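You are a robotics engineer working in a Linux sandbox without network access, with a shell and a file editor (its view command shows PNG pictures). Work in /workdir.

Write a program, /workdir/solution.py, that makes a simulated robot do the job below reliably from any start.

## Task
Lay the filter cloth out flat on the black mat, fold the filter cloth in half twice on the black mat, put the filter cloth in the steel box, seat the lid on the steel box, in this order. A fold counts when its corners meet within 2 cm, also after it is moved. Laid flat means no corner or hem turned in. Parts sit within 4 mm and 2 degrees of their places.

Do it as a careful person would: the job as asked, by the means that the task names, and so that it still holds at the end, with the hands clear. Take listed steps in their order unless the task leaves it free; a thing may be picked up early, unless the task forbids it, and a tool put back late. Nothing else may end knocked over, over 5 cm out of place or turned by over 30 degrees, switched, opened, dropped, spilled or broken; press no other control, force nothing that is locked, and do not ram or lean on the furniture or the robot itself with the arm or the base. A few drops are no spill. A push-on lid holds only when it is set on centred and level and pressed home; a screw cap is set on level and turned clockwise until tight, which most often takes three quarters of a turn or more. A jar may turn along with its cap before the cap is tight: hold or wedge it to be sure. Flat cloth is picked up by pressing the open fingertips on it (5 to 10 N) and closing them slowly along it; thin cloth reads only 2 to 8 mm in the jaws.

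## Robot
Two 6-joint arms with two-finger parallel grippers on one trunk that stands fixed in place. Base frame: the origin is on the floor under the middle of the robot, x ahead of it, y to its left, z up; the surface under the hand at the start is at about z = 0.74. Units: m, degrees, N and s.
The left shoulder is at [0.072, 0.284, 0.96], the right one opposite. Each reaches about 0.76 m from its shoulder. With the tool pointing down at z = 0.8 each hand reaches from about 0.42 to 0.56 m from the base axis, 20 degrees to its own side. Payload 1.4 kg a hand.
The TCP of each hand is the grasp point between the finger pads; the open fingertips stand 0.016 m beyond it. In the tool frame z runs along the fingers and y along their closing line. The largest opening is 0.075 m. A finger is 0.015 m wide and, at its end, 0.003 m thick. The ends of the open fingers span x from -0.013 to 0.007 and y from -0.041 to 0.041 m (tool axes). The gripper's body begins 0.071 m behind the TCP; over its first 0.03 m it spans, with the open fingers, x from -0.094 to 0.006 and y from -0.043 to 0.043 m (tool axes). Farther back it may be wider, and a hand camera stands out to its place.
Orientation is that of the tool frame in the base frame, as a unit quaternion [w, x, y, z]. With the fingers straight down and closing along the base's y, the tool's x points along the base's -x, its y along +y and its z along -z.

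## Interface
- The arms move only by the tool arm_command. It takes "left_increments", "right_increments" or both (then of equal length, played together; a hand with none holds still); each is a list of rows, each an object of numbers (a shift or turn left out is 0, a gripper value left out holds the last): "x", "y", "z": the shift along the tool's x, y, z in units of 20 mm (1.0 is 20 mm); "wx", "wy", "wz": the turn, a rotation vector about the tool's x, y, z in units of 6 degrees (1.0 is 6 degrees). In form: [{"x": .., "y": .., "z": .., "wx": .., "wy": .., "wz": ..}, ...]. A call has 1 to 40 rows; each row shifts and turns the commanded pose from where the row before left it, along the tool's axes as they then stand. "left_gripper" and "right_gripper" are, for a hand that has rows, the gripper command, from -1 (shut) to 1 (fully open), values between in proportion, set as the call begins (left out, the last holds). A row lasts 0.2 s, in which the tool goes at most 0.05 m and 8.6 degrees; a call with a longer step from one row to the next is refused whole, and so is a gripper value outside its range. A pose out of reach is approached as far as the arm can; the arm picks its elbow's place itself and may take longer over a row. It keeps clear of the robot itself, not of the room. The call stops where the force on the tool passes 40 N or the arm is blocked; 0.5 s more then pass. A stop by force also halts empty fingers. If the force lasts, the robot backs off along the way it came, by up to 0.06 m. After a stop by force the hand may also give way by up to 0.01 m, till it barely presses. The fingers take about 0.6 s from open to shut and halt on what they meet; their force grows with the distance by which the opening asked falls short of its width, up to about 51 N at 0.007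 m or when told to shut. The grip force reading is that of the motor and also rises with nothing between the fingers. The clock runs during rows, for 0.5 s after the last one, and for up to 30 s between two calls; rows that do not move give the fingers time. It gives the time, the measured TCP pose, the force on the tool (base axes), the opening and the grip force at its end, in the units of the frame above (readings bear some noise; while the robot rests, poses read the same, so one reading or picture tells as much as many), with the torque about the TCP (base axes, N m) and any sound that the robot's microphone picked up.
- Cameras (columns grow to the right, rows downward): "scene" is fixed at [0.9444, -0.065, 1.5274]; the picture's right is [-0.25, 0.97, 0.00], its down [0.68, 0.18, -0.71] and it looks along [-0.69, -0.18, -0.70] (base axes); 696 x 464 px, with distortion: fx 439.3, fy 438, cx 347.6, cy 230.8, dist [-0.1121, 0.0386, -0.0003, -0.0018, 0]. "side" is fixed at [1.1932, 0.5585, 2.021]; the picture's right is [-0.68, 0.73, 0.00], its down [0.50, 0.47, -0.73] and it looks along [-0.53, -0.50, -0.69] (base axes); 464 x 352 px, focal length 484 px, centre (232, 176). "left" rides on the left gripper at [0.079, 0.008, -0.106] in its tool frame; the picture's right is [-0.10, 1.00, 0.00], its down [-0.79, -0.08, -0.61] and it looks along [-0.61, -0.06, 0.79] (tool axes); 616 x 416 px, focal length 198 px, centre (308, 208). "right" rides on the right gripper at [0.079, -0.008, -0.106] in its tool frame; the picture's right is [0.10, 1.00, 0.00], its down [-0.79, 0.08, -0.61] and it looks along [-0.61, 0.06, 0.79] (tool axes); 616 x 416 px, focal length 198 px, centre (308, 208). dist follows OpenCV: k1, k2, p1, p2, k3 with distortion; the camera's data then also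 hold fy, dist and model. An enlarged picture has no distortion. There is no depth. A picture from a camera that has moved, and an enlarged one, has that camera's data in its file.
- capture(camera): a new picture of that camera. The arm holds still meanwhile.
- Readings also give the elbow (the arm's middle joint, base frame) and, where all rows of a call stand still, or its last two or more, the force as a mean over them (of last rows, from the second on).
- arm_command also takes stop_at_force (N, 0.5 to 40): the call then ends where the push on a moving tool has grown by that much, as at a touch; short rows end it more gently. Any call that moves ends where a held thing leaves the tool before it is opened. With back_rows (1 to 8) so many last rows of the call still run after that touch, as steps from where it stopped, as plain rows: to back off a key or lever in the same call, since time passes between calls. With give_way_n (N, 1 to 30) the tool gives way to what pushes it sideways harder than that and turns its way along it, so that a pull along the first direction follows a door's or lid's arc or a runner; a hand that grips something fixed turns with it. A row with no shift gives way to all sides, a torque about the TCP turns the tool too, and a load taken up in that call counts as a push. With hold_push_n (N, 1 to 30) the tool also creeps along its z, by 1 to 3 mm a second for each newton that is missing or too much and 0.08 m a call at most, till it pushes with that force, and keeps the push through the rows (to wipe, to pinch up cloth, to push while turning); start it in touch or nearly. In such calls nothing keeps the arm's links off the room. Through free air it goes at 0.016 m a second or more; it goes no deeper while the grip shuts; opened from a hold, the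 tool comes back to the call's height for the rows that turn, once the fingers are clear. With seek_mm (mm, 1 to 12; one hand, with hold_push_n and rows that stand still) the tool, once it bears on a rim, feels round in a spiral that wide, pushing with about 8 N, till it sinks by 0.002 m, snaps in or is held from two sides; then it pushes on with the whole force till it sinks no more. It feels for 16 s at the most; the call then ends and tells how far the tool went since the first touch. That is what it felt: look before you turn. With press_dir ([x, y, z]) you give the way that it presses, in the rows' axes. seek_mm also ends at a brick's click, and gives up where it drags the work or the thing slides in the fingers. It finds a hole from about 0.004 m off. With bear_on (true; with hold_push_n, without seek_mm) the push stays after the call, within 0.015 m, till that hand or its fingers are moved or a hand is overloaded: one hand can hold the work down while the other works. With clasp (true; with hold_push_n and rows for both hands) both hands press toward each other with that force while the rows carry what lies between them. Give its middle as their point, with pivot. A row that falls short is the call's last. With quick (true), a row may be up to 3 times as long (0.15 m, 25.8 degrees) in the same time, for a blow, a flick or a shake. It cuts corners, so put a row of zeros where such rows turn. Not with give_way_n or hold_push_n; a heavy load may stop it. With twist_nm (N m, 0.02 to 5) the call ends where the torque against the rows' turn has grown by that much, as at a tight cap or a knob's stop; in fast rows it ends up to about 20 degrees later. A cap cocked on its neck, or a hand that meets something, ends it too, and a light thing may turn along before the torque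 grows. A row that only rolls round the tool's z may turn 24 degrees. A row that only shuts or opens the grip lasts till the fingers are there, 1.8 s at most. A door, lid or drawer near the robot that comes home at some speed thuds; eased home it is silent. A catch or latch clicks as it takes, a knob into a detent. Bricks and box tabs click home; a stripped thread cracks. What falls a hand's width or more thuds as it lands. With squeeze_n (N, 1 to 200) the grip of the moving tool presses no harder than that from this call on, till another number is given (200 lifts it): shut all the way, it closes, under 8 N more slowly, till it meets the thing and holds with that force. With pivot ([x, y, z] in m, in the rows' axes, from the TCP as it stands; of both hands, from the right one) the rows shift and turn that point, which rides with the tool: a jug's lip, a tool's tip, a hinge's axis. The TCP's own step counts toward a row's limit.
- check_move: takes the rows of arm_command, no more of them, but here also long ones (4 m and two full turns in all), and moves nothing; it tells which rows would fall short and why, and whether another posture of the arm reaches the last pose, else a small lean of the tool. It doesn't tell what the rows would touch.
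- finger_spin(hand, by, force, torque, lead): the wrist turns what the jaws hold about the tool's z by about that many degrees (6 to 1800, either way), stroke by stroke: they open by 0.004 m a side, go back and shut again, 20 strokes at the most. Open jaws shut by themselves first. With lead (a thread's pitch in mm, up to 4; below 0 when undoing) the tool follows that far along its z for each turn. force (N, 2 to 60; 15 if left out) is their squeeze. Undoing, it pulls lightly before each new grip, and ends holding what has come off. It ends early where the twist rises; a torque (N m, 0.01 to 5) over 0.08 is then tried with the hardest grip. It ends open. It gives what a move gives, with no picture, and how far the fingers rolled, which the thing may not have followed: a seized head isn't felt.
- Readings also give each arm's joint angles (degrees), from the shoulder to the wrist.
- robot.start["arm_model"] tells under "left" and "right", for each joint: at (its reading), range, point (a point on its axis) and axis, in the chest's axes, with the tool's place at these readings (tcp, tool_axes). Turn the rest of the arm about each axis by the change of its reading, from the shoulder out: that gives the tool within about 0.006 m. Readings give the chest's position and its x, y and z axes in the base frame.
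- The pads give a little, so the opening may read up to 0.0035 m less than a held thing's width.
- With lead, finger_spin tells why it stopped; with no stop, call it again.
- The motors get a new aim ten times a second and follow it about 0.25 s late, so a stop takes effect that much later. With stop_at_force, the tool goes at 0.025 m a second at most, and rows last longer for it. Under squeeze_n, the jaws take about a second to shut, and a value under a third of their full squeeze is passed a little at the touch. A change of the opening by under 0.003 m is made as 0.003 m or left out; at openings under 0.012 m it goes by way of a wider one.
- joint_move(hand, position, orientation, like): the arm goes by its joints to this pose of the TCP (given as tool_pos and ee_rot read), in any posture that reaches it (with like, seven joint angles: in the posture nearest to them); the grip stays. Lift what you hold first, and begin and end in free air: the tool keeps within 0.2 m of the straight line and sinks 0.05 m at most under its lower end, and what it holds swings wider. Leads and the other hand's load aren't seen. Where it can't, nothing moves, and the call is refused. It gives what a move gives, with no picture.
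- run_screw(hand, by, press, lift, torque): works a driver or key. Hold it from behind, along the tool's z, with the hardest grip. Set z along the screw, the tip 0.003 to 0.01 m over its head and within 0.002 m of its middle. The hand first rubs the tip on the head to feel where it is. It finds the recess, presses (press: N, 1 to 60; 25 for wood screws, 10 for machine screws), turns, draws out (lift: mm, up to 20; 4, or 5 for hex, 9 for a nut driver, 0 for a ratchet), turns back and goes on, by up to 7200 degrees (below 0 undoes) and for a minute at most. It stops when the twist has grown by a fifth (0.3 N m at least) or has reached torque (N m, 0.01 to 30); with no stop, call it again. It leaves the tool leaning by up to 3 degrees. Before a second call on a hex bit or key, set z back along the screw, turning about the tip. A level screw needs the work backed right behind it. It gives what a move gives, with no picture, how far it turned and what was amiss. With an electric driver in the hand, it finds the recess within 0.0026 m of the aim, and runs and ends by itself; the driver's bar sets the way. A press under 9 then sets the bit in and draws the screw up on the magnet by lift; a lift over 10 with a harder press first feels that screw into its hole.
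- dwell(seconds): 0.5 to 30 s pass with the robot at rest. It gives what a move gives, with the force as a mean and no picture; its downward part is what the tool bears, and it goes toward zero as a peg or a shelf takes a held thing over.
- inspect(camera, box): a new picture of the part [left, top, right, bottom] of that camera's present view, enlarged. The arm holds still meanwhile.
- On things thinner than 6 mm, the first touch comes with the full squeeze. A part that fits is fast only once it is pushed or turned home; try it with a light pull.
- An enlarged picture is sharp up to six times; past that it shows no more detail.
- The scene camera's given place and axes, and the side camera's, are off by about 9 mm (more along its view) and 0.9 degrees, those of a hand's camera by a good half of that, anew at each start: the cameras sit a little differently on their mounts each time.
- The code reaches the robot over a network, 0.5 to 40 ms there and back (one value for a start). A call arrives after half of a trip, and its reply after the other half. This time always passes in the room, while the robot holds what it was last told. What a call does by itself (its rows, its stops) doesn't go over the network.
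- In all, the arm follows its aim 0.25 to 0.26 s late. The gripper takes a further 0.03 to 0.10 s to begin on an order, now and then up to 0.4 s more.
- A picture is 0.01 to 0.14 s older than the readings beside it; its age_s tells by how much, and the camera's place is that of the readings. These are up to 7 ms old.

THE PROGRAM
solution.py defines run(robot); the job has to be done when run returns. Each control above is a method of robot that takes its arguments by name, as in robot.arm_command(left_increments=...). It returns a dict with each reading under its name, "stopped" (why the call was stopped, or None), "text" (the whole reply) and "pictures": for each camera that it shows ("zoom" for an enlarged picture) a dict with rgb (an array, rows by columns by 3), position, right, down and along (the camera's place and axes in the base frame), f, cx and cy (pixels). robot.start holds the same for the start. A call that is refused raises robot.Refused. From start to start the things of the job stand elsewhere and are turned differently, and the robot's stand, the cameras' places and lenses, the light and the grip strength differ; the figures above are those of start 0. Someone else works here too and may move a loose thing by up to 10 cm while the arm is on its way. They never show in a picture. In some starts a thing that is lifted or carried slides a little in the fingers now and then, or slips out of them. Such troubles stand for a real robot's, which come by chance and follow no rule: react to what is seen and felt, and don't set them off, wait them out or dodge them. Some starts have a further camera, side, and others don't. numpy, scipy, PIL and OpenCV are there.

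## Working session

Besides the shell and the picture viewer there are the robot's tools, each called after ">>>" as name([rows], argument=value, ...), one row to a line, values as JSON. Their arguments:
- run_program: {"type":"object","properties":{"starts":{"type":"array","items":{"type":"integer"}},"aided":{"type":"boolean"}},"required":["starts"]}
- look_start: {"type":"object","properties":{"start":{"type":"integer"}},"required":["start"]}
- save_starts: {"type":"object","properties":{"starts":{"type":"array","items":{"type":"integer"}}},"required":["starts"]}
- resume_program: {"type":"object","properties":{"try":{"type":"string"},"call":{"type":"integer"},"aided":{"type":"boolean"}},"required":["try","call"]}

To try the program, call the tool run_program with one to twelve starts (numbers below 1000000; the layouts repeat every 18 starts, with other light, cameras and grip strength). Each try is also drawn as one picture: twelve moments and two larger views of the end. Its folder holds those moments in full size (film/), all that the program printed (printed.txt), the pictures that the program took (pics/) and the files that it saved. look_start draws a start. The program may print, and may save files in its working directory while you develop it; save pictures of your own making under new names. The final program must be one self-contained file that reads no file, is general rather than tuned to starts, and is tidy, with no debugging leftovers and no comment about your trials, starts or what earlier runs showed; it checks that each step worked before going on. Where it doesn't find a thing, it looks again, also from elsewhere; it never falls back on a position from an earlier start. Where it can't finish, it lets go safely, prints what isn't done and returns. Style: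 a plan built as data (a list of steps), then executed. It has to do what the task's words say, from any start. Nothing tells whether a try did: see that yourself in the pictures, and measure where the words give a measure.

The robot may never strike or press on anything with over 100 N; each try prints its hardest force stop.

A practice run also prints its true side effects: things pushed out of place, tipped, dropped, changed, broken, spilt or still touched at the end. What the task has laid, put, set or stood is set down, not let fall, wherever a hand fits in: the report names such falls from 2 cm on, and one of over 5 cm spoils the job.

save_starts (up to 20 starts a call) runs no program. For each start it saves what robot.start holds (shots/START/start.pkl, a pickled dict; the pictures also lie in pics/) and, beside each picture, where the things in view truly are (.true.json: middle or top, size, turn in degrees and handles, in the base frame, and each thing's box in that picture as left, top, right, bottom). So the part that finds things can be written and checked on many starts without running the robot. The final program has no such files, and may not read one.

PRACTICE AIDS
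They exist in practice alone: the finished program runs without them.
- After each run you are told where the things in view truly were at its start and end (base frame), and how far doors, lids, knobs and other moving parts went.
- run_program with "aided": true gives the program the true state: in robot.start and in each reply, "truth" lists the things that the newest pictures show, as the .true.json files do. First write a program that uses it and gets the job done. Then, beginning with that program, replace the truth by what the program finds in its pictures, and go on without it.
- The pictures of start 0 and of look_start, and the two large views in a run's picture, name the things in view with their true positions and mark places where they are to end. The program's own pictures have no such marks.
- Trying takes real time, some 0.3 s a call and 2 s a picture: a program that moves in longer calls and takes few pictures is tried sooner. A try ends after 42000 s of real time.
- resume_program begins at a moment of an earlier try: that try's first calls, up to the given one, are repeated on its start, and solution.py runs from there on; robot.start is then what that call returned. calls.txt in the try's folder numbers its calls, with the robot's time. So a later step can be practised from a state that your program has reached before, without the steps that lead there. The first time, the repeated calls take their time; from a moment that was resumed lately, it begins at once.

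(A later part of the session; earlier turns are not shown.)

```bash
cd /workdir; cat src/f_cloth_vision.py src/g_cloth_hands.py
```

```text
# ---------------------------------------------------------------- seeing the cloth

TABLE_GRID = Grid((-0.30, -0.47), (0.37, 0.50), 0.001)


def disc(radius):
    return cv2.getStructuringElement(cv2.MORPH_ELLIPSE, (2 * radius + 1,) * 2)


def largest_patch(mask):
    """The outline of the mask's largest patch as (row, column) cells, and the patch with its holes filled."""
    outlines = cv2.findContours(np.uint8(mask), cv2.RETR_EXTERNAL, cv2.CHAIN_APPROX_NONE)[0]
    filled = np.zeros(mask.shape, np.uint8)
    if not outlines:
        return np.zeros((0, 2)), filled > 0
    outline = max(outlines, key=cv2.contourArea)
    return outline[:, 0, ::-1], cv2.drawContours(filled, [outline], 0, 1, -1) > 0


def table_pixels(view):
    """Where the view shows the table top or what lies on it."""
    rows, columns = view.rgb.shape[:2]
    pixels = np.stack(np.meshgrid(np.arange(2, columns, 4), np.arange(2, rows, 4)), -1)
    xy = view.on_plane(pixels)[..., :2]
    on_table = (xy @ SIDE_NORMALS[:, :2].T < TABLE_SIDES + [-0.005, 0.03, 0.03, 0]).all(-1)
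    return cv2.resize(np.uint8(on_table), (columns, rows), interpolation=cv2.INTER_NEAREST) > 0


def cloth_pixels(view):
    """Where the view shows the cloth: bright, and of a hue that no blend of wood and grey has."""
    logs = np.log(cv2.GaussianBlur(view.rgb.astype(np.float32), (0, 0), 2.0) + 4)
    tint = logs[..., :2] - logs[..., 1:] - view.white
    hue, light = tint[..., 1] - 1.47 * tint[..., 0], view.logs[..., 1]
    usable = table_pixels(view) & (view.rgb[..., 2] < 246)
    plain = usable & (hue < 0.055)
    if plain.sum() > 2000:
        hue = hue - np.median(hue[plain])
    hued = usable & (hue > 0.045) & (tint[..., 1] > 0.08) & ((view.rgb[..., 0] < 248) | (tint[..., 1] < 0.25))
    sure = cv2.erode(np.uint8(hued), disc(4)) > 0
    if sure.sum() < 30:
        return np.zeros(light.shape, bool)
    level = np.percentile(light[sure], 60)
    dark = plain & (light < level - 0.5) & view.grey() & ~view.hidden
    floor = np.median(light[dark]) + 0.2 if dark.sum() > 2000 else level - 0.7
    core = cv2.morphologyEx(np.uint8(hued & (light > floor)), cv2.MORPH_OPEN, disc(2))
    rim = ((cv2.dilate(core, disc(3)) > 0) & (light > np.maximum(cv2.dilate(light, disc(3)) - 0.42, floor))
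           & (view.tint()[..., 0] < 0.14) & (tint[..., 1] > 0.09))
    mask = np.uint8(rim | (cv2.erode(core, disc(3)) > 0))
    return cv2.medianBlur(cv2.morphologyEx(mask, cv2.MORPH_CLOSE, disc(2)), 3) > 0


class Outline:
    """The cloth's outline on the mat's plane, as points a millimetre apart, counter-clockwise."""

    def __init__(self, mask):
        cells, self.mask = largest_patch(mask)
        self.area = self.mask.sum() * TABLE_GRID.step ** 2
        self.points = np.zeros((0, 2))
        if self.area > 5e-4:
            xy = gaussian_filter1d(TABLE_GRID.place(cells), 1.0, axis=0, mode='wrap')
            xy = xy if cv2.contourArea(np.float32(xy), True) > 0 else xy[::-1]
            along = np.r_[0, np.cumsum(norm(np.diff(xy, axis=0), axis=1))]
            self.points = np.stack([np.interp(np.arange(0, along[-1], 0.001), along, c) for c in xy.T], 1)
            self.middle = TABLE_GRID.place(np.argwhere(self.mask).mean(0))

    def peaks(self, arm, widest):
        """Where the outline, taken at this scale, turns left most sharply."""
        if len(self.points) < 4 * arm:
            return []
        ahead, behind = (unit(np.roll(self.points, -k, 0) - self.points) for k in (arm, -arm))
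        angles = np.arctan2((left_of(ahead) * behind).sum(1), (ahead * behind).sum(1)) % (2 * np.pi)
        return np.flatnonzero((angles == minimum_filter1d(angles, arm, mode='wrap')) & (angles < widest))

    @cached_property
    def corners(self):
        """The pointed places of the outline, and the square corners whose tips stand up or are turned in."""
        pointed = [Corner(np.roll(self.points, -k, 0), 4, 32, 0.001) for k in self.peaks(22, rad(135))]
        cropped = [Corner(np.roll(self.points, -k, 0), 26, 70, 0.016) for k in self.peaks(55, rad(120))]
        corners = []
        for corner in sorted(pointed + [c for c in cropped if c.doubt < 6 and c.blunt > 0.003], key=lambda c: c.doubt):
            if all(norm(corner.xy - other.xy) > 0.028 for other in corners):
                corners.append(corner)
        return corners

    def nearest(self, xy):
        return int(norm(self.points - xy, axis=1).argmin())

    def crossing(self, xy, along):
        """The place nearest to xy where the outline crosses the line through it."""
        aside = np.abs((self.points - xy) @ left_of(along))
        return self.points[(norm(self.points - xy, axis=1) + 10 * aside).argmin()]

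    def bulge(self, start, end, skip=0.0):
        """How far the outline strays from the straight line between two of its places, the shorter way round."""
        first, last = sorted((self.nearest(start), self.nearest(end)))
        arc = min(self.points[first:last + 1], np.vstack([self.points[last:], self.points[:first + 1]]), key=len)
        middle = np.minimum(norm(arc - start, axis=1), norm(arc - end, axis=1)) >= skip
        return np.abs((arc[middle] - start) @ left_of(unit(end - start))).max(initial=0)

    def quad(self, ahead):
        """The corners near-left, far-left, far-right and near-right of a four-cornered outline, else None."""
        if len(self.corners) < 4:
            return None
        ways = [a * ahead + b * left_of(ahead) for a, b in ((-1, 1), (1, 1), (1, -1), (-1, -1))]
        quad = [max(self.corners, key=lambda corner: corner.xy @ way) for way in ways]
        return quad if len(set(quad)) == 4 else None


class Corner:
    """A corner of an outline that starts there: where its sides meet, how much of its tip is missing, how sure it is."""

    def __init__(self, points, first, last, missing):
        sides, anchors, wobble = [], [], 0
        for stretch in (points[first:last], points[-first:-last:-1]):
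            anchor, way = stretch.mean(0), np.linalg.svd(stretch - stretch.mean(0))[2][0]
            wobble = max(wobble, np.abs((stretch - anchor) @ left_of(way)).max())
            sides.append(way * np.sign(way @ (stretch[-1] - stretch[0])))
            anchors.append(anchor)
        steps = np.linalg.lstsq(np.transpose([sides[0], -sides[1]]), anchors[1] - anchors[0], rcond=None)[0]
        crossing = anchors[0] + steps[0] * sides[0]
        self.inward = unit(sides[0] + sides[1])
        self.blunt = max(((np.vstack([points[:last], points[-last:]]) - crossing) @ self.inward).min(), 0)
        self.xy = crossing if self.blunt < missing + 0.003 else points[0]
        self.angle = np.arccos(np.clip(sides[0] @ sides[1], -1, 1))
        self.doubt = (((self.angle - np.pi / 2) / rad(12)) ** 2 + (max(self.blunt - missing, 0) / 0.0015) ** 2
                      + (wobble / 0.0015) ** 2 + missing / 0.008)


def cloth_outline(views):
    """The outline of what some view shows as cloth and no view shows as bare."""
    cloth, bare = False, False
    for view in views:
        pixels, light = cloth_pixels(view), view.logs[..., 1]
        pale = ~pixels & ~view.wood() & (light > (np.median(light[pixels]) - 0.3 if pixels.any() else np.inf))
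        unknown = view.hidden | (cv2.dilate(cv2.erode(np.uint8(pale), disc(2)), disc(4)) > 0)
        shown = np.uint8(TABLE_GRID.draw(view, pixels, MAT_Z + 0.001) > 0.5)
        filled = largest_patch(cv2.morphologyEx(shown, cv2.MORPH_CLOSE, disc(9)))[1]
        cloth, bare = cloth | filled, bare | (TABLE_GRID.draw(view, ~unknown, MAT_Z + 0.001) > 0.9) & ~filled
    return Outline(cv2.morphologyEx(np.uint8(cloth & ~bare), cv2.MORPH_OPEN, disc(1)))


def printed_line(views, xy, along, stretch, height, reach):
    """The point abreast of xy on the line that is printed along this stretch from it; None if none shows."""
    across = np.arange(-reach - 0.006, reach + 0.006, 0.0005)
    spots = xy + np.linspace(*stretch, 17)[:, None, None] * along + across[:, None] * left_of(along)
    offsets = []
    for view in views:
        pixels = view.project(np.dstack([spots, np.full(spots.shape[:2], MAT_Z + height)]))
        if view.inside(pixels).all() and not view.sample(np.uint8(view.hidden), pixels).any():
            blue = gaussian_filter1d(view.sample(view.logs[..., 2] - view.logs[..., 0], pixels).mean(0), 2)
            dip = np.minimum(blue[:-24], blue[24:]) - blue[12:-12]
            offsets += [across[12 + dip.argmax()]] if dip.max() > 0.012 else []
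    return xy + np.median(offsets) * left_of(along) if offsets else None


# ---------------------------------------------------------------- handling the cloth

CLOTH_SIDE = 0.318
LAYER = 0.002
SCOOP_OPENINGS = {1: 0.038, 2: 0.042, 4: 0.05}
SCOOP_MARGIN = 0.006
SCOOP_DEPTH = {1: 0.018, 2: 0.016, 4: 0.02}
SCOOP_LEANS = {1: rad(3.2), 2: rad(5.5), 4: rad(12)}
SWEEP_LEAN = rad(7)
JAW_SPEED = 0.026
PRESS_FORCE = 2.0
HOVER = 0.09
HOLDING = 0.0011


def side_of(hand):
    return 1 if hand.name == 'left' else -1


def upright(hand, tip, facing=None, tilt=0.0):
    """Joint angles for this place with the fingers pointing down as nearly as they can, facing so or as now."""
    way = hand.outward(tip)
    roll = np.clip(hand.q[5] if facing is None else facing - way, JOINT_LOW[5], JOINT_HIGH[5])
    guess = np.r_[hand.joints(tip, grip_axes(way, tilt))[:5], roll]
    return hand.reach(tip, grip_axes(way + roll, tilt, way), guess, np.r_[left_of(direction(way)), 0])


def watch_pose(hand, xy):
    """A pose high by the shoulder from which the hand's camera sees this place clear of the fingers."""
    way, far = hand.outward(xy), norm(xy - hand.foot[:2])
    tilt = np.clip(np.arctan2(far - 0.13, 0.45) - rad(8), rad(12), rad(45))
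    return upright(hand, at(hand.foot[:2] + 0.24 * direction(way), 0.33), way, tilt)


def park_pose(hand):
    """A pose off to the arm's own side, out of the other's way and of the cameras' view."""
    way = hand.outward((0, 0)) / 4 + side_of(hand) * rad(55)
    return upright(hand, at(hand.foot[:2] + 0.27 * direction(way), 0.3), way, rad(20))


def tipped(toward, angle):
    """The turn that tips this level direction downward."""
    return turn(np.r_[left_of(toward), 0] * angle)


class Scoop:
    """A grasp in which one finger holds the cloth down and the other sweeps a corner over the mat up against it."""

    press, sweep_lean = 2.0, SWEEP_LEAN

    def __init__(self, hand, xy, bisector, layers, swing, side, least_tilt, steeper=0.0):
        self.hand, self.xy, self.bisector, self.layers = hand, xy, bisector, layers
        self.style, self.opening = (swing, side, least_tilt), SCOOP_OPENINGS[layers]
        self.inward = direction(heading(bisector) + swing)
        self.facing = hand.outward(xy) + wrap(heading(self.inward) + side * np.pi / 2 - hand.outward(xy))
        self.lean = SCOOP_LEANS[layers] + steeper
        self.place()
        for self.tilt in np.arange(least_tilt, rad(43), rad(2)):
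            self.axes = grip_axes(self.facing, self.tilt)
            self.q = hand.joints(at(self.middle), self.leaning(0))
            self.possible = hand.can_take(self.q)
            if self.possible:
                break
        fingers = hand.fingers(self.q, self.opening)
        self.possible = self.possible and all(thing.gaps(fingers).min() > 0.004 for thing in hand.obstacles.values())
        self.balls = hand.balls(self.q)
        self.cost = (self.tilt / rad(30)) ** 2 + (swing / rad(25)) ** 2

    def place(self):
        """Set where the open fingers come down, and where they meet."""
        self.middle = (self.xy + self.inward * (self.opening / 2 - SCOOP_MARGIN)
                       + self.opening / 2 * (self.bisector - self.inward * (self.inward @ self.bisector)))
        self.pinch = self.middle + self.opening / 2 * self.inward

    def leaning(self, shut):
        """Axes that keep the outer finger on the mat when the jaws are so far shut."""
        return tipped(self.inward, -self.lean - self.sweep_lean * shut ** 2) @ self.axes

    def pose(self, height, xy=None, shut=0.0):
        tip = at(self.middle if xy is None else xy, height + 0.005 * np.sin(self.tilt) + self.layers * LAYER / 4)
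        return self.hand.reach(tip, self.leaning(shut), self.q, self.axes[:, 1])

    def sighted(self, view, within):
        """Where a view from close by shows the place to be taken; None if it is not there."""
        outline = cloth_outline([view])
        if not len(outline.points):
            return None
        corners = [corner.xy for corner in outline.corners if corner.inward @ self.bisector > 0.3]
        places = sorted(corners, key=lambda xy: norm(xy - self.xy)) + [outline.points[outline.nearest(self.xy)]]
        return next((xy for xy in places if norm(xy - self.xy) < within), None)

    def aimed(self, view, within, steeper):
        xy = self.sighted(view, within)
        return None if xy is None else type(self)(self.hand, xy, self.bisector, self.layers, *self.style, steeper)

    def miss(self):
        return self.hand.tip[:2] - self.middle

    def amiss(self, rig):
        return not -0.007 < self.miss() @ self.inward < 0.004 or norm(self.miss()) > 0.008

    def hem(self, toward):
        """The heading of the corner's hem that runs more nearly that way."""
        angle = wrap(heading(toward) - heading(self.bisector))
        return heading(toward) - angle + np.copysign(np.pi / 4, angle)

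    def carrying(self, hem, yaw, over, bend):
        """Axes that keep a line of this heading level, the cloth yawed, turned over about it and bent at the tips."""
        body = left_of(direction(hem)) * np.sign(left_of(direction(hem)) @ self.bisector)
        return about_z(yaw) @ tipped(body, over) @ tipped(self.inward, bend - np.pi / 2) @ self.axes


class LineScoop(Scoop):
    """A scoop of the cloth's edge where a printed line ends, the bisector running along that line."""

    between = (-0.008, 0.012)

    def sighted(self, view, within):
        outline = cloth_outline([view])
        xy = outline.crossing(self.xy, self.bisector) if len(outline.points) else None
        return xy if xy is not None and norm(xy - self.xy) < within else None

    def amiss(self, rig):
        """Whether the fingertips, where they have come down, are off the edge or off the line between them."""
        across, tip = left_of(self.bisector), self.hand.tip
        view = rig.glance(self.hand)
        line = printed_line([view], tip[:2], self.bisector, self.between, tip[2] - MAT_Z + (self.layers - 1) * LAYER, 0.009)
        note('   line', self.hand.name[0], None if line is None else np.array([(line - self.xy) @ across, (tip[:2] - line) @ across]))
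        if line is not None:
            self.xy = self.xy + ((line - self.xy) @ across) * across
            self.place()
        return not -0.007 < self.miss() @ self.bisector < 0.004 or abs(self.miss() @ across) > 0.0015


class LinePinch(LineScoop):
    """A grasp in which both fingers press on the cloth, either side of a printed line, and gather it up between them."""

    press, sweep_lean, between = 5.0, 0.0, (0.0, 0.02)

    def place(self):
        self.middle = self.pinch = self.xy + 0.016 * self.bisector
        self.lean = 0.0


def scoop_options(hand, corner, layers=1, tilts=(0,), swings=(0, 15, -15, 30, -30), kind=Scoop):
    """The scoops of this corner that the hand can make, the easiest first."""
    options = [kind(hand, corner.xy, corner.inward, layers, rad(swing), side, rad(tilt))
               for swing in swings for side in (1, -1) for tilt in tilts]
    return sorted((scoop for scoop in options if scoop.possible), key=lambda scoop: scoop.cost)


def touch_down(rig, scoops):
    """Set the open fingertips on their places, again where they miss."""
    rig.line({s.hand: [s.pose(0.024)] for s in scoops}, rows=3)
    astray, leads = scoops, dict.fromkeys(scoops, 0.0)
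    for left in range(3 if isinstance(scoops[0], LineScoop) else 1, -1, -1):
        rig.line({s.hand: [s.pose(0.009, s.middle + leads[s])] for s in astray}, rows=2)
        rig.line({s.hand: [s.pose(-0.003, s.middle + leads[s])] for s in astray}, speed=0.03,
                 loads={s.hand: s.hand.bearing(-s.press * UP) for s in astray})
        note(' miss', *[np.array([s.miss() @ s.bisector, s.miss() @ left_of(s.bisector)]) for s in astray])
        astray = [s for s in astray if s.amiss(rig)]
        if not left or not astray:
            break
        leads = {s: leads[s] - 0.7 * s.miss() for s in astray}
        rig.line({s.hand: [s.pose(0.02, s.middle + leads[s])] for s in astray}, rows=2)


def sweep(rig, scoops):
    """Shut the jaws slowly while each hand follows the place where its fingers are to meet."""
    closed = JAW_SPEED * ROW_TIME * np.arange(1, max(s.opening for s in scoops) / JAW_SPEED / ROW_TIME + 1)
    paths = {s.hand: [s.pose(-0.003, s.hand.tip[:2] + shut * (s.pinch - s.hand.tip[:2]), shut)
                      for shut in np.minimum(closed / s.opening, 1)] for s in scoops}
    rig.play(paths, openings=dict.fromkeys(paths, 0.0), loads={hand: hand.load for hand in paths}, squeeze_n=30)
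    if max(hand.width for hand in paths) > 0.006:
        rig.rest(0.5)
    note('  swept', *[f'w{s.hand.width * 1e4:.0f} lag {(s.pinch - s.hand.tip[:2]) @ s.inward * 1e3:.0f} z{(s.hand.tip[2] - MAT_Z) * 1e3:.1f}' for s in scoops])
    for scoop in scoops:
        scoop.pinch = scoop.hand.tip[:2]
    rig.line({s.hand: [s.pose(0.012, s.pinch, 1)] for s in scoops}, speed=0.1)


def take(rig, scoops, within=0.025):
    """Look closely, set the open fingers down and sweep the cloth up; the scoops as made, or None."""
    made = {scoop.hand: scoop for scoop in scoops}
    idle = {hand: park_pose(hand) for hand in rig.hands if hand not in made}
    for tried in range(3):
        if not rig.travel({s.hand: s.pose(HOVER) for s in scoops} | idle, openings={s.hand: s.opening for s in scoops}):
            return None
        idle = {}
        scoops = [s.aimed(rig.look(s.hand.name), within + 0.01 * tried, rad(3) * tried) for s in scoops]
        if None in scoops:
            note('aim failed')
            return None
        made.update({s.hand: s for s in scoops})
        touch_down(rig, scoops)
        note(*[f'press {s.hand.name[0]} {(s.xy * 1e3).round()} in {np.degrees(heading(s.inward)):.0f} face {np.degrees(s.facing):.0f} tilt {np.degrees(s.tilt):.0f} z{(s.hand.tip[2] - MAT_Z) * 1e3:.0f} off {s.miss() @ s.bisector * 1e3:.0f},{s.miss() @ left_of(s.bisector) * 1e3:.0f} F{s.hand.force[2]:.0f} |' for s in scoops])
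        sweep(rig, scoops)
        stage('held', scoops)
        scoops = [s for s in scoops if s.hand.width < HOLDING]
        if not scoops:
            return list(made.values())
        rig.line({s.hand: [s.pose(0.008, s.xy + SCOOP_DEPTH[s.layers] * s.bisector, 1)] for s in scoops}, speed=0.05)
        let_go(rig, [scoop.hand for scoop in scoops])
    return None


def let_go(rig, hands, opening=0.018):
    """Open the fingers a little and draw them back off the cloth."""
    rig.grip(dict.fromkeys(hands, opening), rows=2)
    routes = {}
    for hand in hands:
        tip, axes = hand.pose()
        routes[hand] = [hand.reach(tip - back * axes[:, 2] + up * UP, axes, hand.q)
                        for back, up in ((0.024, 0.006), (0.04, 0.03))]
    rig.line(routes, speed=0.12)


def pinch_anywhere(rig, outline):
    """Pinch the cloth up where it is deepest and a hand gets at it; that hand, or None."""
    depth = cv2.distanceTransform(np.uint8(outline.mask), cv2.DIST_L2, 3)[::12, ::12]
    cells = np.argwhere(depth > 8)
    for xy in TABLE_GRID.place(12 * cells[np.argsort(-depth[tuple(cells.T)])])[:80]:
        hand = min(rig.hands, key=lambda hand: norm(xy - hand.foot[:2]))
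        low, high = (upright(hand, at(xy, height), hand.outward(xy)) for height in (0.002, 0.12))
        clear = all(thing.gaps(hand.fingers(low, 0.04)).min() > 0.006 for thing in rig.obstacles.values())
        if clear and not rig.obstacles['lid'].outside(xy) < 0 and norm(hand.pose(low)[0] - at(xy)) < 0.006:
            rig.travel({hand: high, rig.other(hand): park_pose(rig.other(hand))}, openings={hand: 0.04})
            rig.line({hand: [upright(hand, at(xy, 0.03))]}, speed=0.12)
            rig.line({hand: [low]}, speed=0.03, loads={hand: hand.bearing(-PRESS_FORCE * UP, low)})
            rig.grip({hand: 0.0}, rows=9, squeeze_n=30)
            rig.line({hand: [high]}, speed=0.12)
            return hand if hand.width > HOLDING else None
    return None


def put_down(rig):
    """Lower whatever the hands still hold to just over the mat, and let it go."""
    for hand in rig.hands:
        if hand.opening == 0 and hand.width > HOLDING and hand.tip[2] > MAT_Z + 0.04:
            side = side_of(hand)
            place = np.clip(hand.tip[:2] * [1, side], [-0.12, 0.08], [0.05, 0.14]) * [1, side]
            rig.line({hand: [upright(hand, at(place, 0.015))]}, speed=0.15)
        if hand.opening == 0:
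            let_go(rig, [hand], 0.03)
```

```bash
cd /workdir; cat src/h_cloth_steps.py src/i_box.py src/y_job.py src/z_run.py
```

```text
# ---------------------------------------------------------------- spreading

LAYING = ((0.3, 0.295, 85, -35), (0.2, 0.19, 70, -5), (0.11, 0.09, 45, 20), (0.05, 0.035, 20, 40), (0, 0.014, 0, 50))


class Site:
    """Where the cloth is to lie: its middle, and the way that leads from its near hem to its far one."""

    def __init__(self, middle, ahead):
        self.middle, self.ahead, self.left = np.array(middle), direction(ahead), left_of(direction(ahead))

    def xy(self, ahead, left=0.0):
        return self.middle + ahead * self.ahead + left * self.left


def choose_site(rig):
    near = max(-0.2, rig.left.foot[0] / 2 + rig.right.foot[0] / 2 + 0.245)
    return Site((near + CLOTH_SIDE / 2, 0.025), 0.0)


class Hold:
    """A corner in the jaws, and how the hand must turn to lay the cloth ahead of it on the site."""

    def __init__(self, scoop, toward, site):
        self.scoop, self.hand, self.hem = scoop, scoop.hand, scoop.hem(toward)
        self.yaw = heading(toward) - self.hem + wrap(heading(-side_of(self.hand) * site.left) - heading(toward))
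        self.flips = direction(heading(scoop.bisector) + self.yaw) @ site.ahead < 0

    def joints(self, tip, share, steep, bend, guess):
        """For the cloth turned so far to the site, falling away ahead so steeply and bent so at the fingertips."""
        over, bend = (np.pi - steep, -bend) if self.flips else (steep, bend)
        yaw = share * self.yaw
        return self.hand.reach(tip, self.scoop.carrying(self.hem, yaw, over, bend), guess,
                               np.r_[direction(self.hem + yaw), 0])

    def strain(self, site):
        """How far the wrist would fall short of keeping the hem untwisted."""
        lying = self.scoop.facing + self.yaw - self.flips * side_of(self.hand) * np.pi / 2
        hanging = lying + side_of(self.hand) * np.pi / 4
        rolls = [facing - self.hand.outward(site.xy(ahead, side_of(self.hand) * 0.14))
                 for facing, ahead in ((hanging, 0.2), (lying, -0.15))]
        return sum((max(abs(roll) - rad(112), 0) / rad(60)) ** 2 for roll in rolls)


def best_pair(rig, site, corners, limit):
    """The cheapest scoops of two corners, by the left hand and the right, that keep the arms apart."""
    choices = [[(s.cost + min(Hold(s, other.xy - corner.xy, site).strain(site), 2.5), s)
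                for s in scoop_options(hand, corner)]
               for hand, corner, other in zip(rig.hands, corners, corners[::-1])]
    pairs = sorted(((a + b, s, t) for a, s in choices[0] for b, t in choices[1]), key=lambda pair: pair[0])
    return next(((cost, [s, t]) for cost, s, t in pairs if cost < limit and gap_between(s.balls, t.balls) > 0.03),
                (np.inf, None))


def shunning(corner, shunned):
    return sum(cost for xy, cost in shunned if norm(corner.xy - xy) < 0.03)


def choose_hem(rig, site, outline, shunned):
    """Scoops for the two pointed places of the outline that most likely span a whole hem."""
    def corner_cost(corner):
        return min(corner.doubt, 12) / 4 + min(corner.blunt / 0.012, 1) + shunning(corner, shunned)

    pairs = [(corner_cost(a) + corner_cost(b) + abs(norm(a.xy - b.xy) - CLOTH_SIDE + 0.01) / 0.04
              + min(outline.bulge(a.xy, b.xy) / 0.03, 2), a, b)
             for a, b in permutations(outline.corners, 2)
             if norm(a.xy - b.xy) > 0.18 and unit(a.xy - b.xy) @ site.left > -0.35]
    best = (np.inf, None)
    for cost, *corners in sorted(pairs, key=lambda pair: pair[0]):
        extra, scoops = best_pair(rig, site, corners, 2 * (best[0] - cost)) if cost < best[0] else (0, None)
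        if scoops:
            best = (cost + extra / 2, scoops)
    note('hem cost', float(best[0]))
    return best[1]


def choose_corner(rig, outline, shunned):
    """A scoop, by the left hand if it can, of the place of the outline that is most likely a corner."""
    options = [(min(corner.doubt, 30) / 3 + scoop.cost + 4 * (hand is rig.right) + 2 * shunning(corner, shunned), scoop)
               for corner in outline.corners for hand in rig.hands for scoop in scoop_options(hand, corner)[:1]]
    return [min(options, key=lambda option: option[0])[1]] if options else None


def trail_out(rig, site, hand):
    """Hang the cloth by one corner and trail it over the mat, which brings its other corners out."""
    side = side_of(hand)
    start, end = site.xy(0.14, 0.02 - 0.17 * side), site.xy(-0.11, 0.03 + 0.16 * side)
    facing = hand.outward(site.middle)
    rise = [upright(hand, at((hand.tip[:2] + start) / 2, 0.28)), upright(hand, at(start, 0.46), facing)]
    fall = [upright(hand, at(start + share * (end - start), height), facing)
            for share, height in ((0.14, 0.39), (0.8, 0.09), (1, 0.012))]
    if rig.line({hand: rise}, speed=0.25) and rig.line({hand: fall}, speed=0.18):
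        let_go(rig, [hand], 0.03)


def hang_and_lay(rig, site, scoops):
    """Lift the cloth by two places, draw it taut, and lay it out by drawing it toward the robot."""
    left, right = rig.hands
    holds = [Hold(s, t.xy - s.xy, site) for s, t in (scoops, scoops[::-1])]
    middle, across = (left.tip + right.tip)[:2] / 2, (left.tip - right.tip)[:2]
    swing, span = wrap(heading(site.left) - heading(across)), norm(across)
    front = 0.01 - CLOTH_SIDE / 2
    top = site.xy(front + 0.34)

    def lead(stops, **options):
        routes = {hand: [hand.q] for hand in rig.hands}
        for xy, width, height, share, steep, bend in stops:
            way = direction(heading(across) + share * swing)
            for hold in holds:
                tip = at(xy + side_of(hold.hand) * width / 2 * way, height)
                routes[hold.hand].append(hold.joints(tip, share, steep(hold), bend(hold), routes[hold.hand][-1]))
        if not rig.line({hand: route[1:] for hand, route in routes.items()}, **options):
            raise Failed('a corner was lost on the way')

    def rising(share):
        return (lambda hold: np.pi / 2 * (2 - share if hold.flips else share),
                lambda hold: (1 - share) * np.pi / 2 * (-1 if hold.flips else 1) - share * rad(45))

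    def fixed(steep, bend):
        return lambda hold: rad(steep), lambda hold: rad(bend)

    lead([(middle + share ** 2 * (top - middle), max(0.96 * span, share * 0.2), 0.02 + 0.32 * share ** 0.7, share,
           *rising(share ** 0.6)) for share in (0.1, 0.25, 0.5, 0.75, 1)], speed=0.22)
    for _ in range(8):
        span = norm(left.tip - right.tip)
        lead([(top, span + 0.03, 0.34, 1, *rising(1))], speed=0.05)
        if norm(left.tip - right.tip) < span + 0.018:
            break
    span = norm(left.tip - right.tip)
    note('taut', float(span), 'flips', [h.flips for h in holds], [round(np.degrees(h.yaw)) for h in holds])
    aside = np.array([max(-0.13 - site.xy(front)[0], 0.02), 0.035]) * (span > CLOTH_SIDE + 0.035)
    lead([(site.xy(front + ahead) + aside * (1 - ahead / 0.3), span + 0.008, height, 1, *fixed(steep, bend))
          for ahead, height, steep, bend in LAYING], speed=0.16)
    stage('laid', scoops)


def flaw(outline, site):
    """How far the outline is from the whole square lying on the mat; under 1, no corner or hem is turned in."""
    quad = outline.quad(site.ahead)
    if quad is None:
        return np.inf
    sides = [(a.xy, b.xy) for a, b in zip(quad, quad[1:] + quad[:1])]
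    note('quad', 'sides', np.array([norm(a - b) for a, b in sides]), 'bulge', np.array([outline.bulge(a, b, 0.03) for a, b in sides]), 'blunt', np.array([c.blunt for c in quad]), 'angle', [round(np.degrees(c.angle)) for c in quad])
    return max([(1 - outline.area / CLOTH_SIDE ** 2) / 0.04]
               + [max(c.blunt / 0.009, (np.abs(c.xy) - MAT_HALF).max() / 0.008) for c in quad]
               + [max((CLOTH_SIDE - norm(a - b)) / 0.016, outline.bulge(a, b, 0.03) / 0.012) for a, b in sides])


def lies_flat(job):
    return flaw(job.cloth, job.site) < min(0.8 + 0.1 * job.tries[spread_cloth], 1.5)


def spread_cloth(job):
    """One round of spreading: lay the cloth out by a hem or, where none shows, trail it out by a corner."""
    rig, site, outline = job.rig, job.site, job.cloth
    if not len(outline.points):
        raise Failed('the cloth is not in view')
    heap = outline.area < 0.035 and np.ptp(outline.points, axis=0).max() < 0.27 or outline.middle[1] > 0.2
    stuck = job.lays >= 3 and outline.area < 0.9 * CLOTH_SIDE ** 2
    scoops = (not heap and not stuck and choose_hem(rig, site, outline, job.shunned)
              or choose_corner(rig, outline, job.shunned))
    if not scoops or job.misses >= 3:
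        hand, job.shunned, job.lays, job.misses = pinch_anywhere(rig, outline), [], 0, 0
        return hand and trail_out(rig, site, hand)
    made = take(rig, scoops, 0.035)
    if not made:
        job.shunned, job.misses = job.shunned + [(scoop.xy, 3.0) for scoop in scoops], job.misses + 1
    elif len(made) == 2:
        job.shunned, job.lays, job.misses = [], job.lays + 1, 0
        hang_and_lay(rig, site, made)
        job.shunned = [(hand.tip[:2], 1.0) for hand in rig.hands]
        let_go(rig, rig.hands)
    else:
        trail_out(rig, site, made[0].hand)
        job.shunned, job.lays, job.misses = [], 0, 0


# ---------------------------------------------------------------- folding

End = namedtuple('End', 'xy inward')
TRAILING = ((0.215, 0.178, 0), (0.165, 0.15, 5), (0.11, 0.105, 20), (0.06, 0.055, 35), (0.025, 0.025, 45), (0, 0.012, 50))


def line_ends(job, along, layers):
    """The two ends of the printed line that halves the cloth and runs about that way, the one behind first."""
    middle, _, angle = cv2.minAreaRect(np.float32(job.cloth.points))
    along = direction(heading(along) + wrap(rad(angle) - heading(along), np.pi / 2))
    half = np.ptp(job.cloth.points @ along) / 2
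    places = [printed_line(job.views, middle - half * way, way, (0.02, 0.06), (2 * layers - 1) * LAYER, 0.025)
              for way in (along, -along)]
    if any(xy is None for xy in places):
        raise Failed('the line to fold on does not show')
    along = unit(places[1] - places[0])
    return [End(job.cloth.crossing(xy, along), way) for xy, way in zip(places, (along, -along))]


class Line:
    """The cloth's fold line, drawn taut between two hands."""

    def __init__(self, grips):
        self.grips = grips
        self.middle, across = (grips[0].pinch + grips[1].pinch) / 2, grips[0].pinch - grips[1].pinch
        self.span, self.heading = norm(across), heading(across)

    def routes(self, stops, way):
        """Joint angles for stops (middle, height, share of the turn, trailing angle) that leave the line square to way."""
        turned = wrap(heading(way) + np.pi / 2 - self.heading + VARIANT['bias'], np.pi) - VARIANT['bias']
        routes = {grip.hand: [grip.q] for grip in self.grips}
        for xy, height, share, trailing in stops:
            along = direction(self.heading + share * turned)
            for grip, side in zip(self.grips, (1, -1)):
                axes = tipped(way, rad(trailing)) @ about_z(share * turned) @ grip.leaning(1)
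                tip = at(xy + side * self.span / 2 * along, height)
                routes[grip.hand].append(grip.hand.reach(tip, axes, routes[grip.hand][-1]))
        return {hand: route[1:] for hand, route in routes.items()}

    def lead(self, rig, stops, way, speed):
        if not rig.line(self.routes(stops, way), speed) or min(grip.hand.width for grip in self.grips) < HOLDING:
            raise Failed('the cloth was lost on the way')

    def hang(self, rig, xy, height, way):
        """Lift the line until both halves hang from it, bring it over this place and draw it taut."""
        self.lead(rig, [(self.middle + share * (xy - self.middle), rise * height, share, 0)
                        for share, rise in ((0, 0.4), (0.1, 0.8), (0.4, 1), (1, 1))], way, 0.16)
        self.span += 0.02
        self.lead(rig, [(xy, height, 1, 0)], way, 0.05)
        note('  span', np.array([self.span - 0.02, norm(self.grips[0].hand.tip - self.grips[1].hand.tip)]))
        self.span = norm(self.grips[0].hand.tip - self.grips[1].hand.tip) + 0.004
        stage('hanging', self.grips, 0.17)

    def trail(self, rig, end, way, path):
        """Draw the hanging cloth that way and down, until it lies behind the line."""
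        self.lead(rig, [(end - back * way, height, 1, trailing) for back, height, trailing in path], way, 0.12)
        stage('laid', self.grips, 0.17)

    def fold(self, rig, middle, way):
        end = middle + CLOTH_SIDE / 4 * way
        self.hang(rig, end - TRAILING[0][0] * way, TRAILING[0][1], way)
        self.trail(rig, end, way, TRAILING[1:])


def take_line(rig, pairs, layers, kind, swing=0):
    """Take the line by the pair of ends, for the left hand and the right, that is easiest."""
    plans = [(s.cost + t.cost + max(0.03 - gap_between(s.balls, t.balls), 0) / 0.005, s, t) for left, right in pairs
             for s in scoop_options(rig.left, left, layers, (0,), (swing,), kind)
             for t in scoop_options(rig.right, right, layers, (0,), (swing,), kind)]
    grips = plans and take(rig, list(min(plans, key=lambda plan: plan[0])[1:]), 0.015)
    if not grips:
        raise Failed('the cloth cannot be taken')
    return Line(grips)


def fold_once(job):
    rig, site = job.rig, job.site
    if VARIANT['first'] == 'pinch':
        ends = line_ends(job, site.ahead, 1)
        line = take_line(rig, [ends, ends[::-1]], 1, LinePinch, 90)
        far = max(line.grips, key=lambda grip: grip.xy @ site.ahead)
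        way = side_of(far.hand) * site.left
    else:
        line = take_line(rig, [line_ends(job, -site.left, 1)], 1, LineScoop)
        way = direction(rad(-120))
    line.fold(rig, site.xy(0, -0.02), way)
    let_go(rig, rig.hands)


def fold_again(job):
    rig, site = job.rig, job.site
    job.line = line = take_line(rig, [line_ends(job, -site.left, 2)], 2, LineScoop)
    line.fold(rig, site.xy(-0.02, -0.04), -site.ahead)
    job.held = {hand: hand.q.copy() for hand in rig.hands}
    if VARIANT['regrip']:
        let_go(rig, rig.hands)


def has_shape(outline, short, long):
    """Whether the outline fills a rectangle with these sides; a flap that is off makes it wider or leaves it gaps."""
    if not len(outline.points):
        return False
    sides = sorted(cv2.minAreaRect(np.float32(outline.points))[1])
    note('shape', np.array(sides), 'fill', outline.area / (short * long))
    return sides[0] < short + VARIANT['wide'] and sides[1] < long + VARIANT['long'] and outline.area > VARIANT['fill'] * short * long


def folded_once(job):
    return has_shape(job.cloth, CLOTH_SIDE / 2, CLOTH_SIDE) and job.cloth.quad(job.site.ahead) is not None


def folded_twice(job):
    return has_shape(job.cloth, CLOTH_SIDE / 2, CLOTH_SIDE / 2)


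# ---------------------------------------------------------------- into the box

BOX_TRAILING = ((0.16, 0.172, 0), (0.135, 0.152, 5), (0.085, 0.115, 15), (0.04, 0.065, 30), (0.012, 0.03, 35), (0, 0.018, 35))


def box_cloth(job):
    """Take the folded cloth by the ends of its fold, and trail it into the box."""
    rig, box, line = job.rig, job.box, job.line
    way = direction(np.pi + box.yaw)
    if VARIANT['regrip'] == 1:
        poses = {hand: hand.pose(q) for hand, q in job.held.items()}
        rig.travel({hand: hand.reach(tip - 0.05 * axes[:, 2] + 0.02 * UP, axes, job.held[hand]) for hand, (tip, axes) in poses.items()}, openings=dict.fromkeys(rig.hands, 0.03))
        rig.line({hand: [hand.reach(tip - back * axes[:, 2] - 0.004 * UP, axes, job.held[hand]) for back in (0.02, -0.003)] for hand, (tip, axes) in poses.items()}, speed=0.06)
        rig.settle(rig.hands)
        stage('regrip', line.grips)
        rig.grip(dict.fromkeys(rig.hands, 0.0), rows=7, squeeze_n=30)
        stage('held', line.grips)
    elif VARIANT['regrip'] == 2:
        points = job.cloth.points
        back = np.percentile(points @ way, 90) - 0.009
        middle = job.cloth.middle + (back - job.cloth.middle @ way) * way
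        ends = [End(job.cloth.crossing(middle - 0.08 * inward, inward), inward) for inward in (left_of(way), -left_of(way))]
        line = take_line(rig, [ends], 4, Scoop)
    if VARIANT['regrip'] < 2:
        line.middle = (rig.left.tip + rig.right.tip)[:2] / 2
        line.span -= 0.004
    end = box.middle + 0.078 * way
    line.hang(rig, end - BOX_TRAILING[0][0] * way, 0.235, way)
    line.trail(rig, end, way, BOX_TRAILING)
    let_go(rig, rig.hands, 0.016)
    rig.line({hand: [upright(hand, np.r_[hand.tip[:2], MAT_Z + 0.13])] for hand in rig.hands})


def boxed(job):
    """Whether the cloth shows in the box's opening, and nowhere outside it."""
    grid = Grid(job.box.middle - 0.2, job.box.middle + 0.2, 0.002)
    beyond = job.box.outside(grid.xy)
    shown = [grid.draw(view, cloth_pixels(view) & ~view.hidden, MAT_Z + BOX_RIM) > 0.5 for view in job.views]
    inside, outside = ([(cloth & part).sum() * grid.step ** 2 for cloth in shown] for part in (beyond < 0, beyond > 0.005))
    note('boxed', np.array(inside) * 10, np.array(outside) * 10)
    return max(inside) > 0.008 and sorted(outside)[-2] < 0.0004


# ---------------------------------------------------------------- the job

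TIME_LIMIT = 1800
MAT_FOCUS, STEEL_FOCUS = np.array([-0.02, 0.04]), np.array([0.05, -0.3])
VANTAGES = np.array([[0.0, -0.12], [0.05, -0.3], [0.2, -0.2], [-0.1, -0.35]])


class Job:
    """The robot, and the things as they were last seen."""

    def __init__(self, rig):
        self.rig, self.site, self.tries = rig, choose_site(rig), Counter()
        self.cloth = self.box = self.lid = self.carried = self.line = None
        self.views, self.shunned, self.lays, self.misses = [], [], 0, 0

    def track(self, views):
        """Follow the lid and the box in these views, search for them where they have moved, and keep clear of them."""
        lid, box = self.lid, self.box
        self.lid = lid = lid and lid.half and fit_lid(views, lid) or find_lid(views) or lid
        if lid and lid.height < BOX_RIM:
            self.box = box = box and fit_box(hide(views, lid), box) or find_box(views, lid) or box
        if lid and box:
            self.rig.obstacles.update(box=Square(box.middle, box.yaw, BOX_HALF + 0.0015, BOX_RIM),
                                      lid=Square(lid.middle, lid.yaw, LID_HALF, lid.height),
                                      knob=Square(lid.middle, 0.0, KNOB_RADIUS, lid.height + KNOB_TOP))
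            stage_things(self)

    def look(self, focus):
        """Stand back, and see the things with all cameras, closely round the focus."""
        rig = self.rig
        rig.travel({hand: watch_pose(hand, focus) for hand in rig.hands})
        hands = [rig.look(hand.name) for hand in rig.hands]
        steel = rig.fixed_views([at(STEEL_FOCUS)], 0.28)
        self.views = hands + (steel if focus is STEEL_FOCUS else rig.fixed_views([at(focus)], 0.25))
        self.cloth = cloth_outline(self.views)
        stage(f'area {self.cloth.area:.4f}')
        self.track(steel + hands)


def steel_found(job):
    return job.box is not None and job.lid is not None


def find_steel(job):
    """Look closely for the box and the lid, each time from elsewhere."""
    rig, place = job.rig, VANTAGES[job.tries[find_steel] % len(VANTAGES)]
    rig.travel({hand: watch_pose(hand, place) for hand in rig.hands})
    job.track(rig.close_views(rig.hands, [at(STEEL_FOCUS)], 0.28))


Step = namedtuple('Step', 'name act check focus tries fall_back')
PLAN = (
    Step('find the box and the lid', find_steel, steel_found, np.array([-0.06, 0.2]), 5, 0),
    Step('make room for the cloth', park_lid, lid_aside, np.array([-0.06, 0.2]), 4, 0),
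    Step('lay the cloth out flat', spread_cloth, lies_flat, MAT_FOCUS, 30, 0),
    Step('fold the cloth in half', fold_once, folded_once, MAT_FOCUS, 8, 1),
    Step('fold the cloth in half again', fold_again, folded_twice, MAT_FOCUS, 6, 2),
    Step('put the cloth in the box', box_cloth, boxed, STEEL_FOCUS, 5, 3),
    Step('seat the lid on the box', seat_lid, seated, STEEL_FOCUS, 8, 0),
)


def free_hands(job):
    """Set down whatever the hands still hold."""
    rig, carried, job.carried = job.rig, job.carried, None
    if carried and carried.hand.opening == 0 and carried.held():
        with suppress(Failed):
            carried.set_down(rig, parking_place(job.box))
    if carried and carried.hand.opening == 0:
        leave_knob(rig)
    put_down(rig)


def execute(job, plan):
    """Try each step until its check holds, going back where earlier work has come undone; the steps left."""
    done = 0
    while done < len(plan):
        step = plan[done]
        if step.check(job):
            done += 1
        elif step.fall_back and not plan[done - 1].check(job):
            done -= step.fall_back
        elif job.tries[step.act] >= step.tries or job.rig.time > TIME_LIMIT:
            break
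        else:
            job.tries[step.act] += 1
            note('####', step.name, job.tries[step.act])
            try:
                step.act(job)
            except (Failed, job.rig.robot.Refused) as trouble:
                print(f'{step.name}: {trouble}')
            free_hands(job)
            job.look(step.focus)
    return plan[done:]


def run(robot):
    left = PLAN
    try:
        rig = Rig(robot, start_survey(robot))
        learn_arms(rig)
        left = execute(Job(rig), PLAN)
    except (Failed, robot.Refused) as trouble:
        print(trouble)
    print('Not done: ' + '; '.join(step.name for step in left) if left else 'Done.')
```

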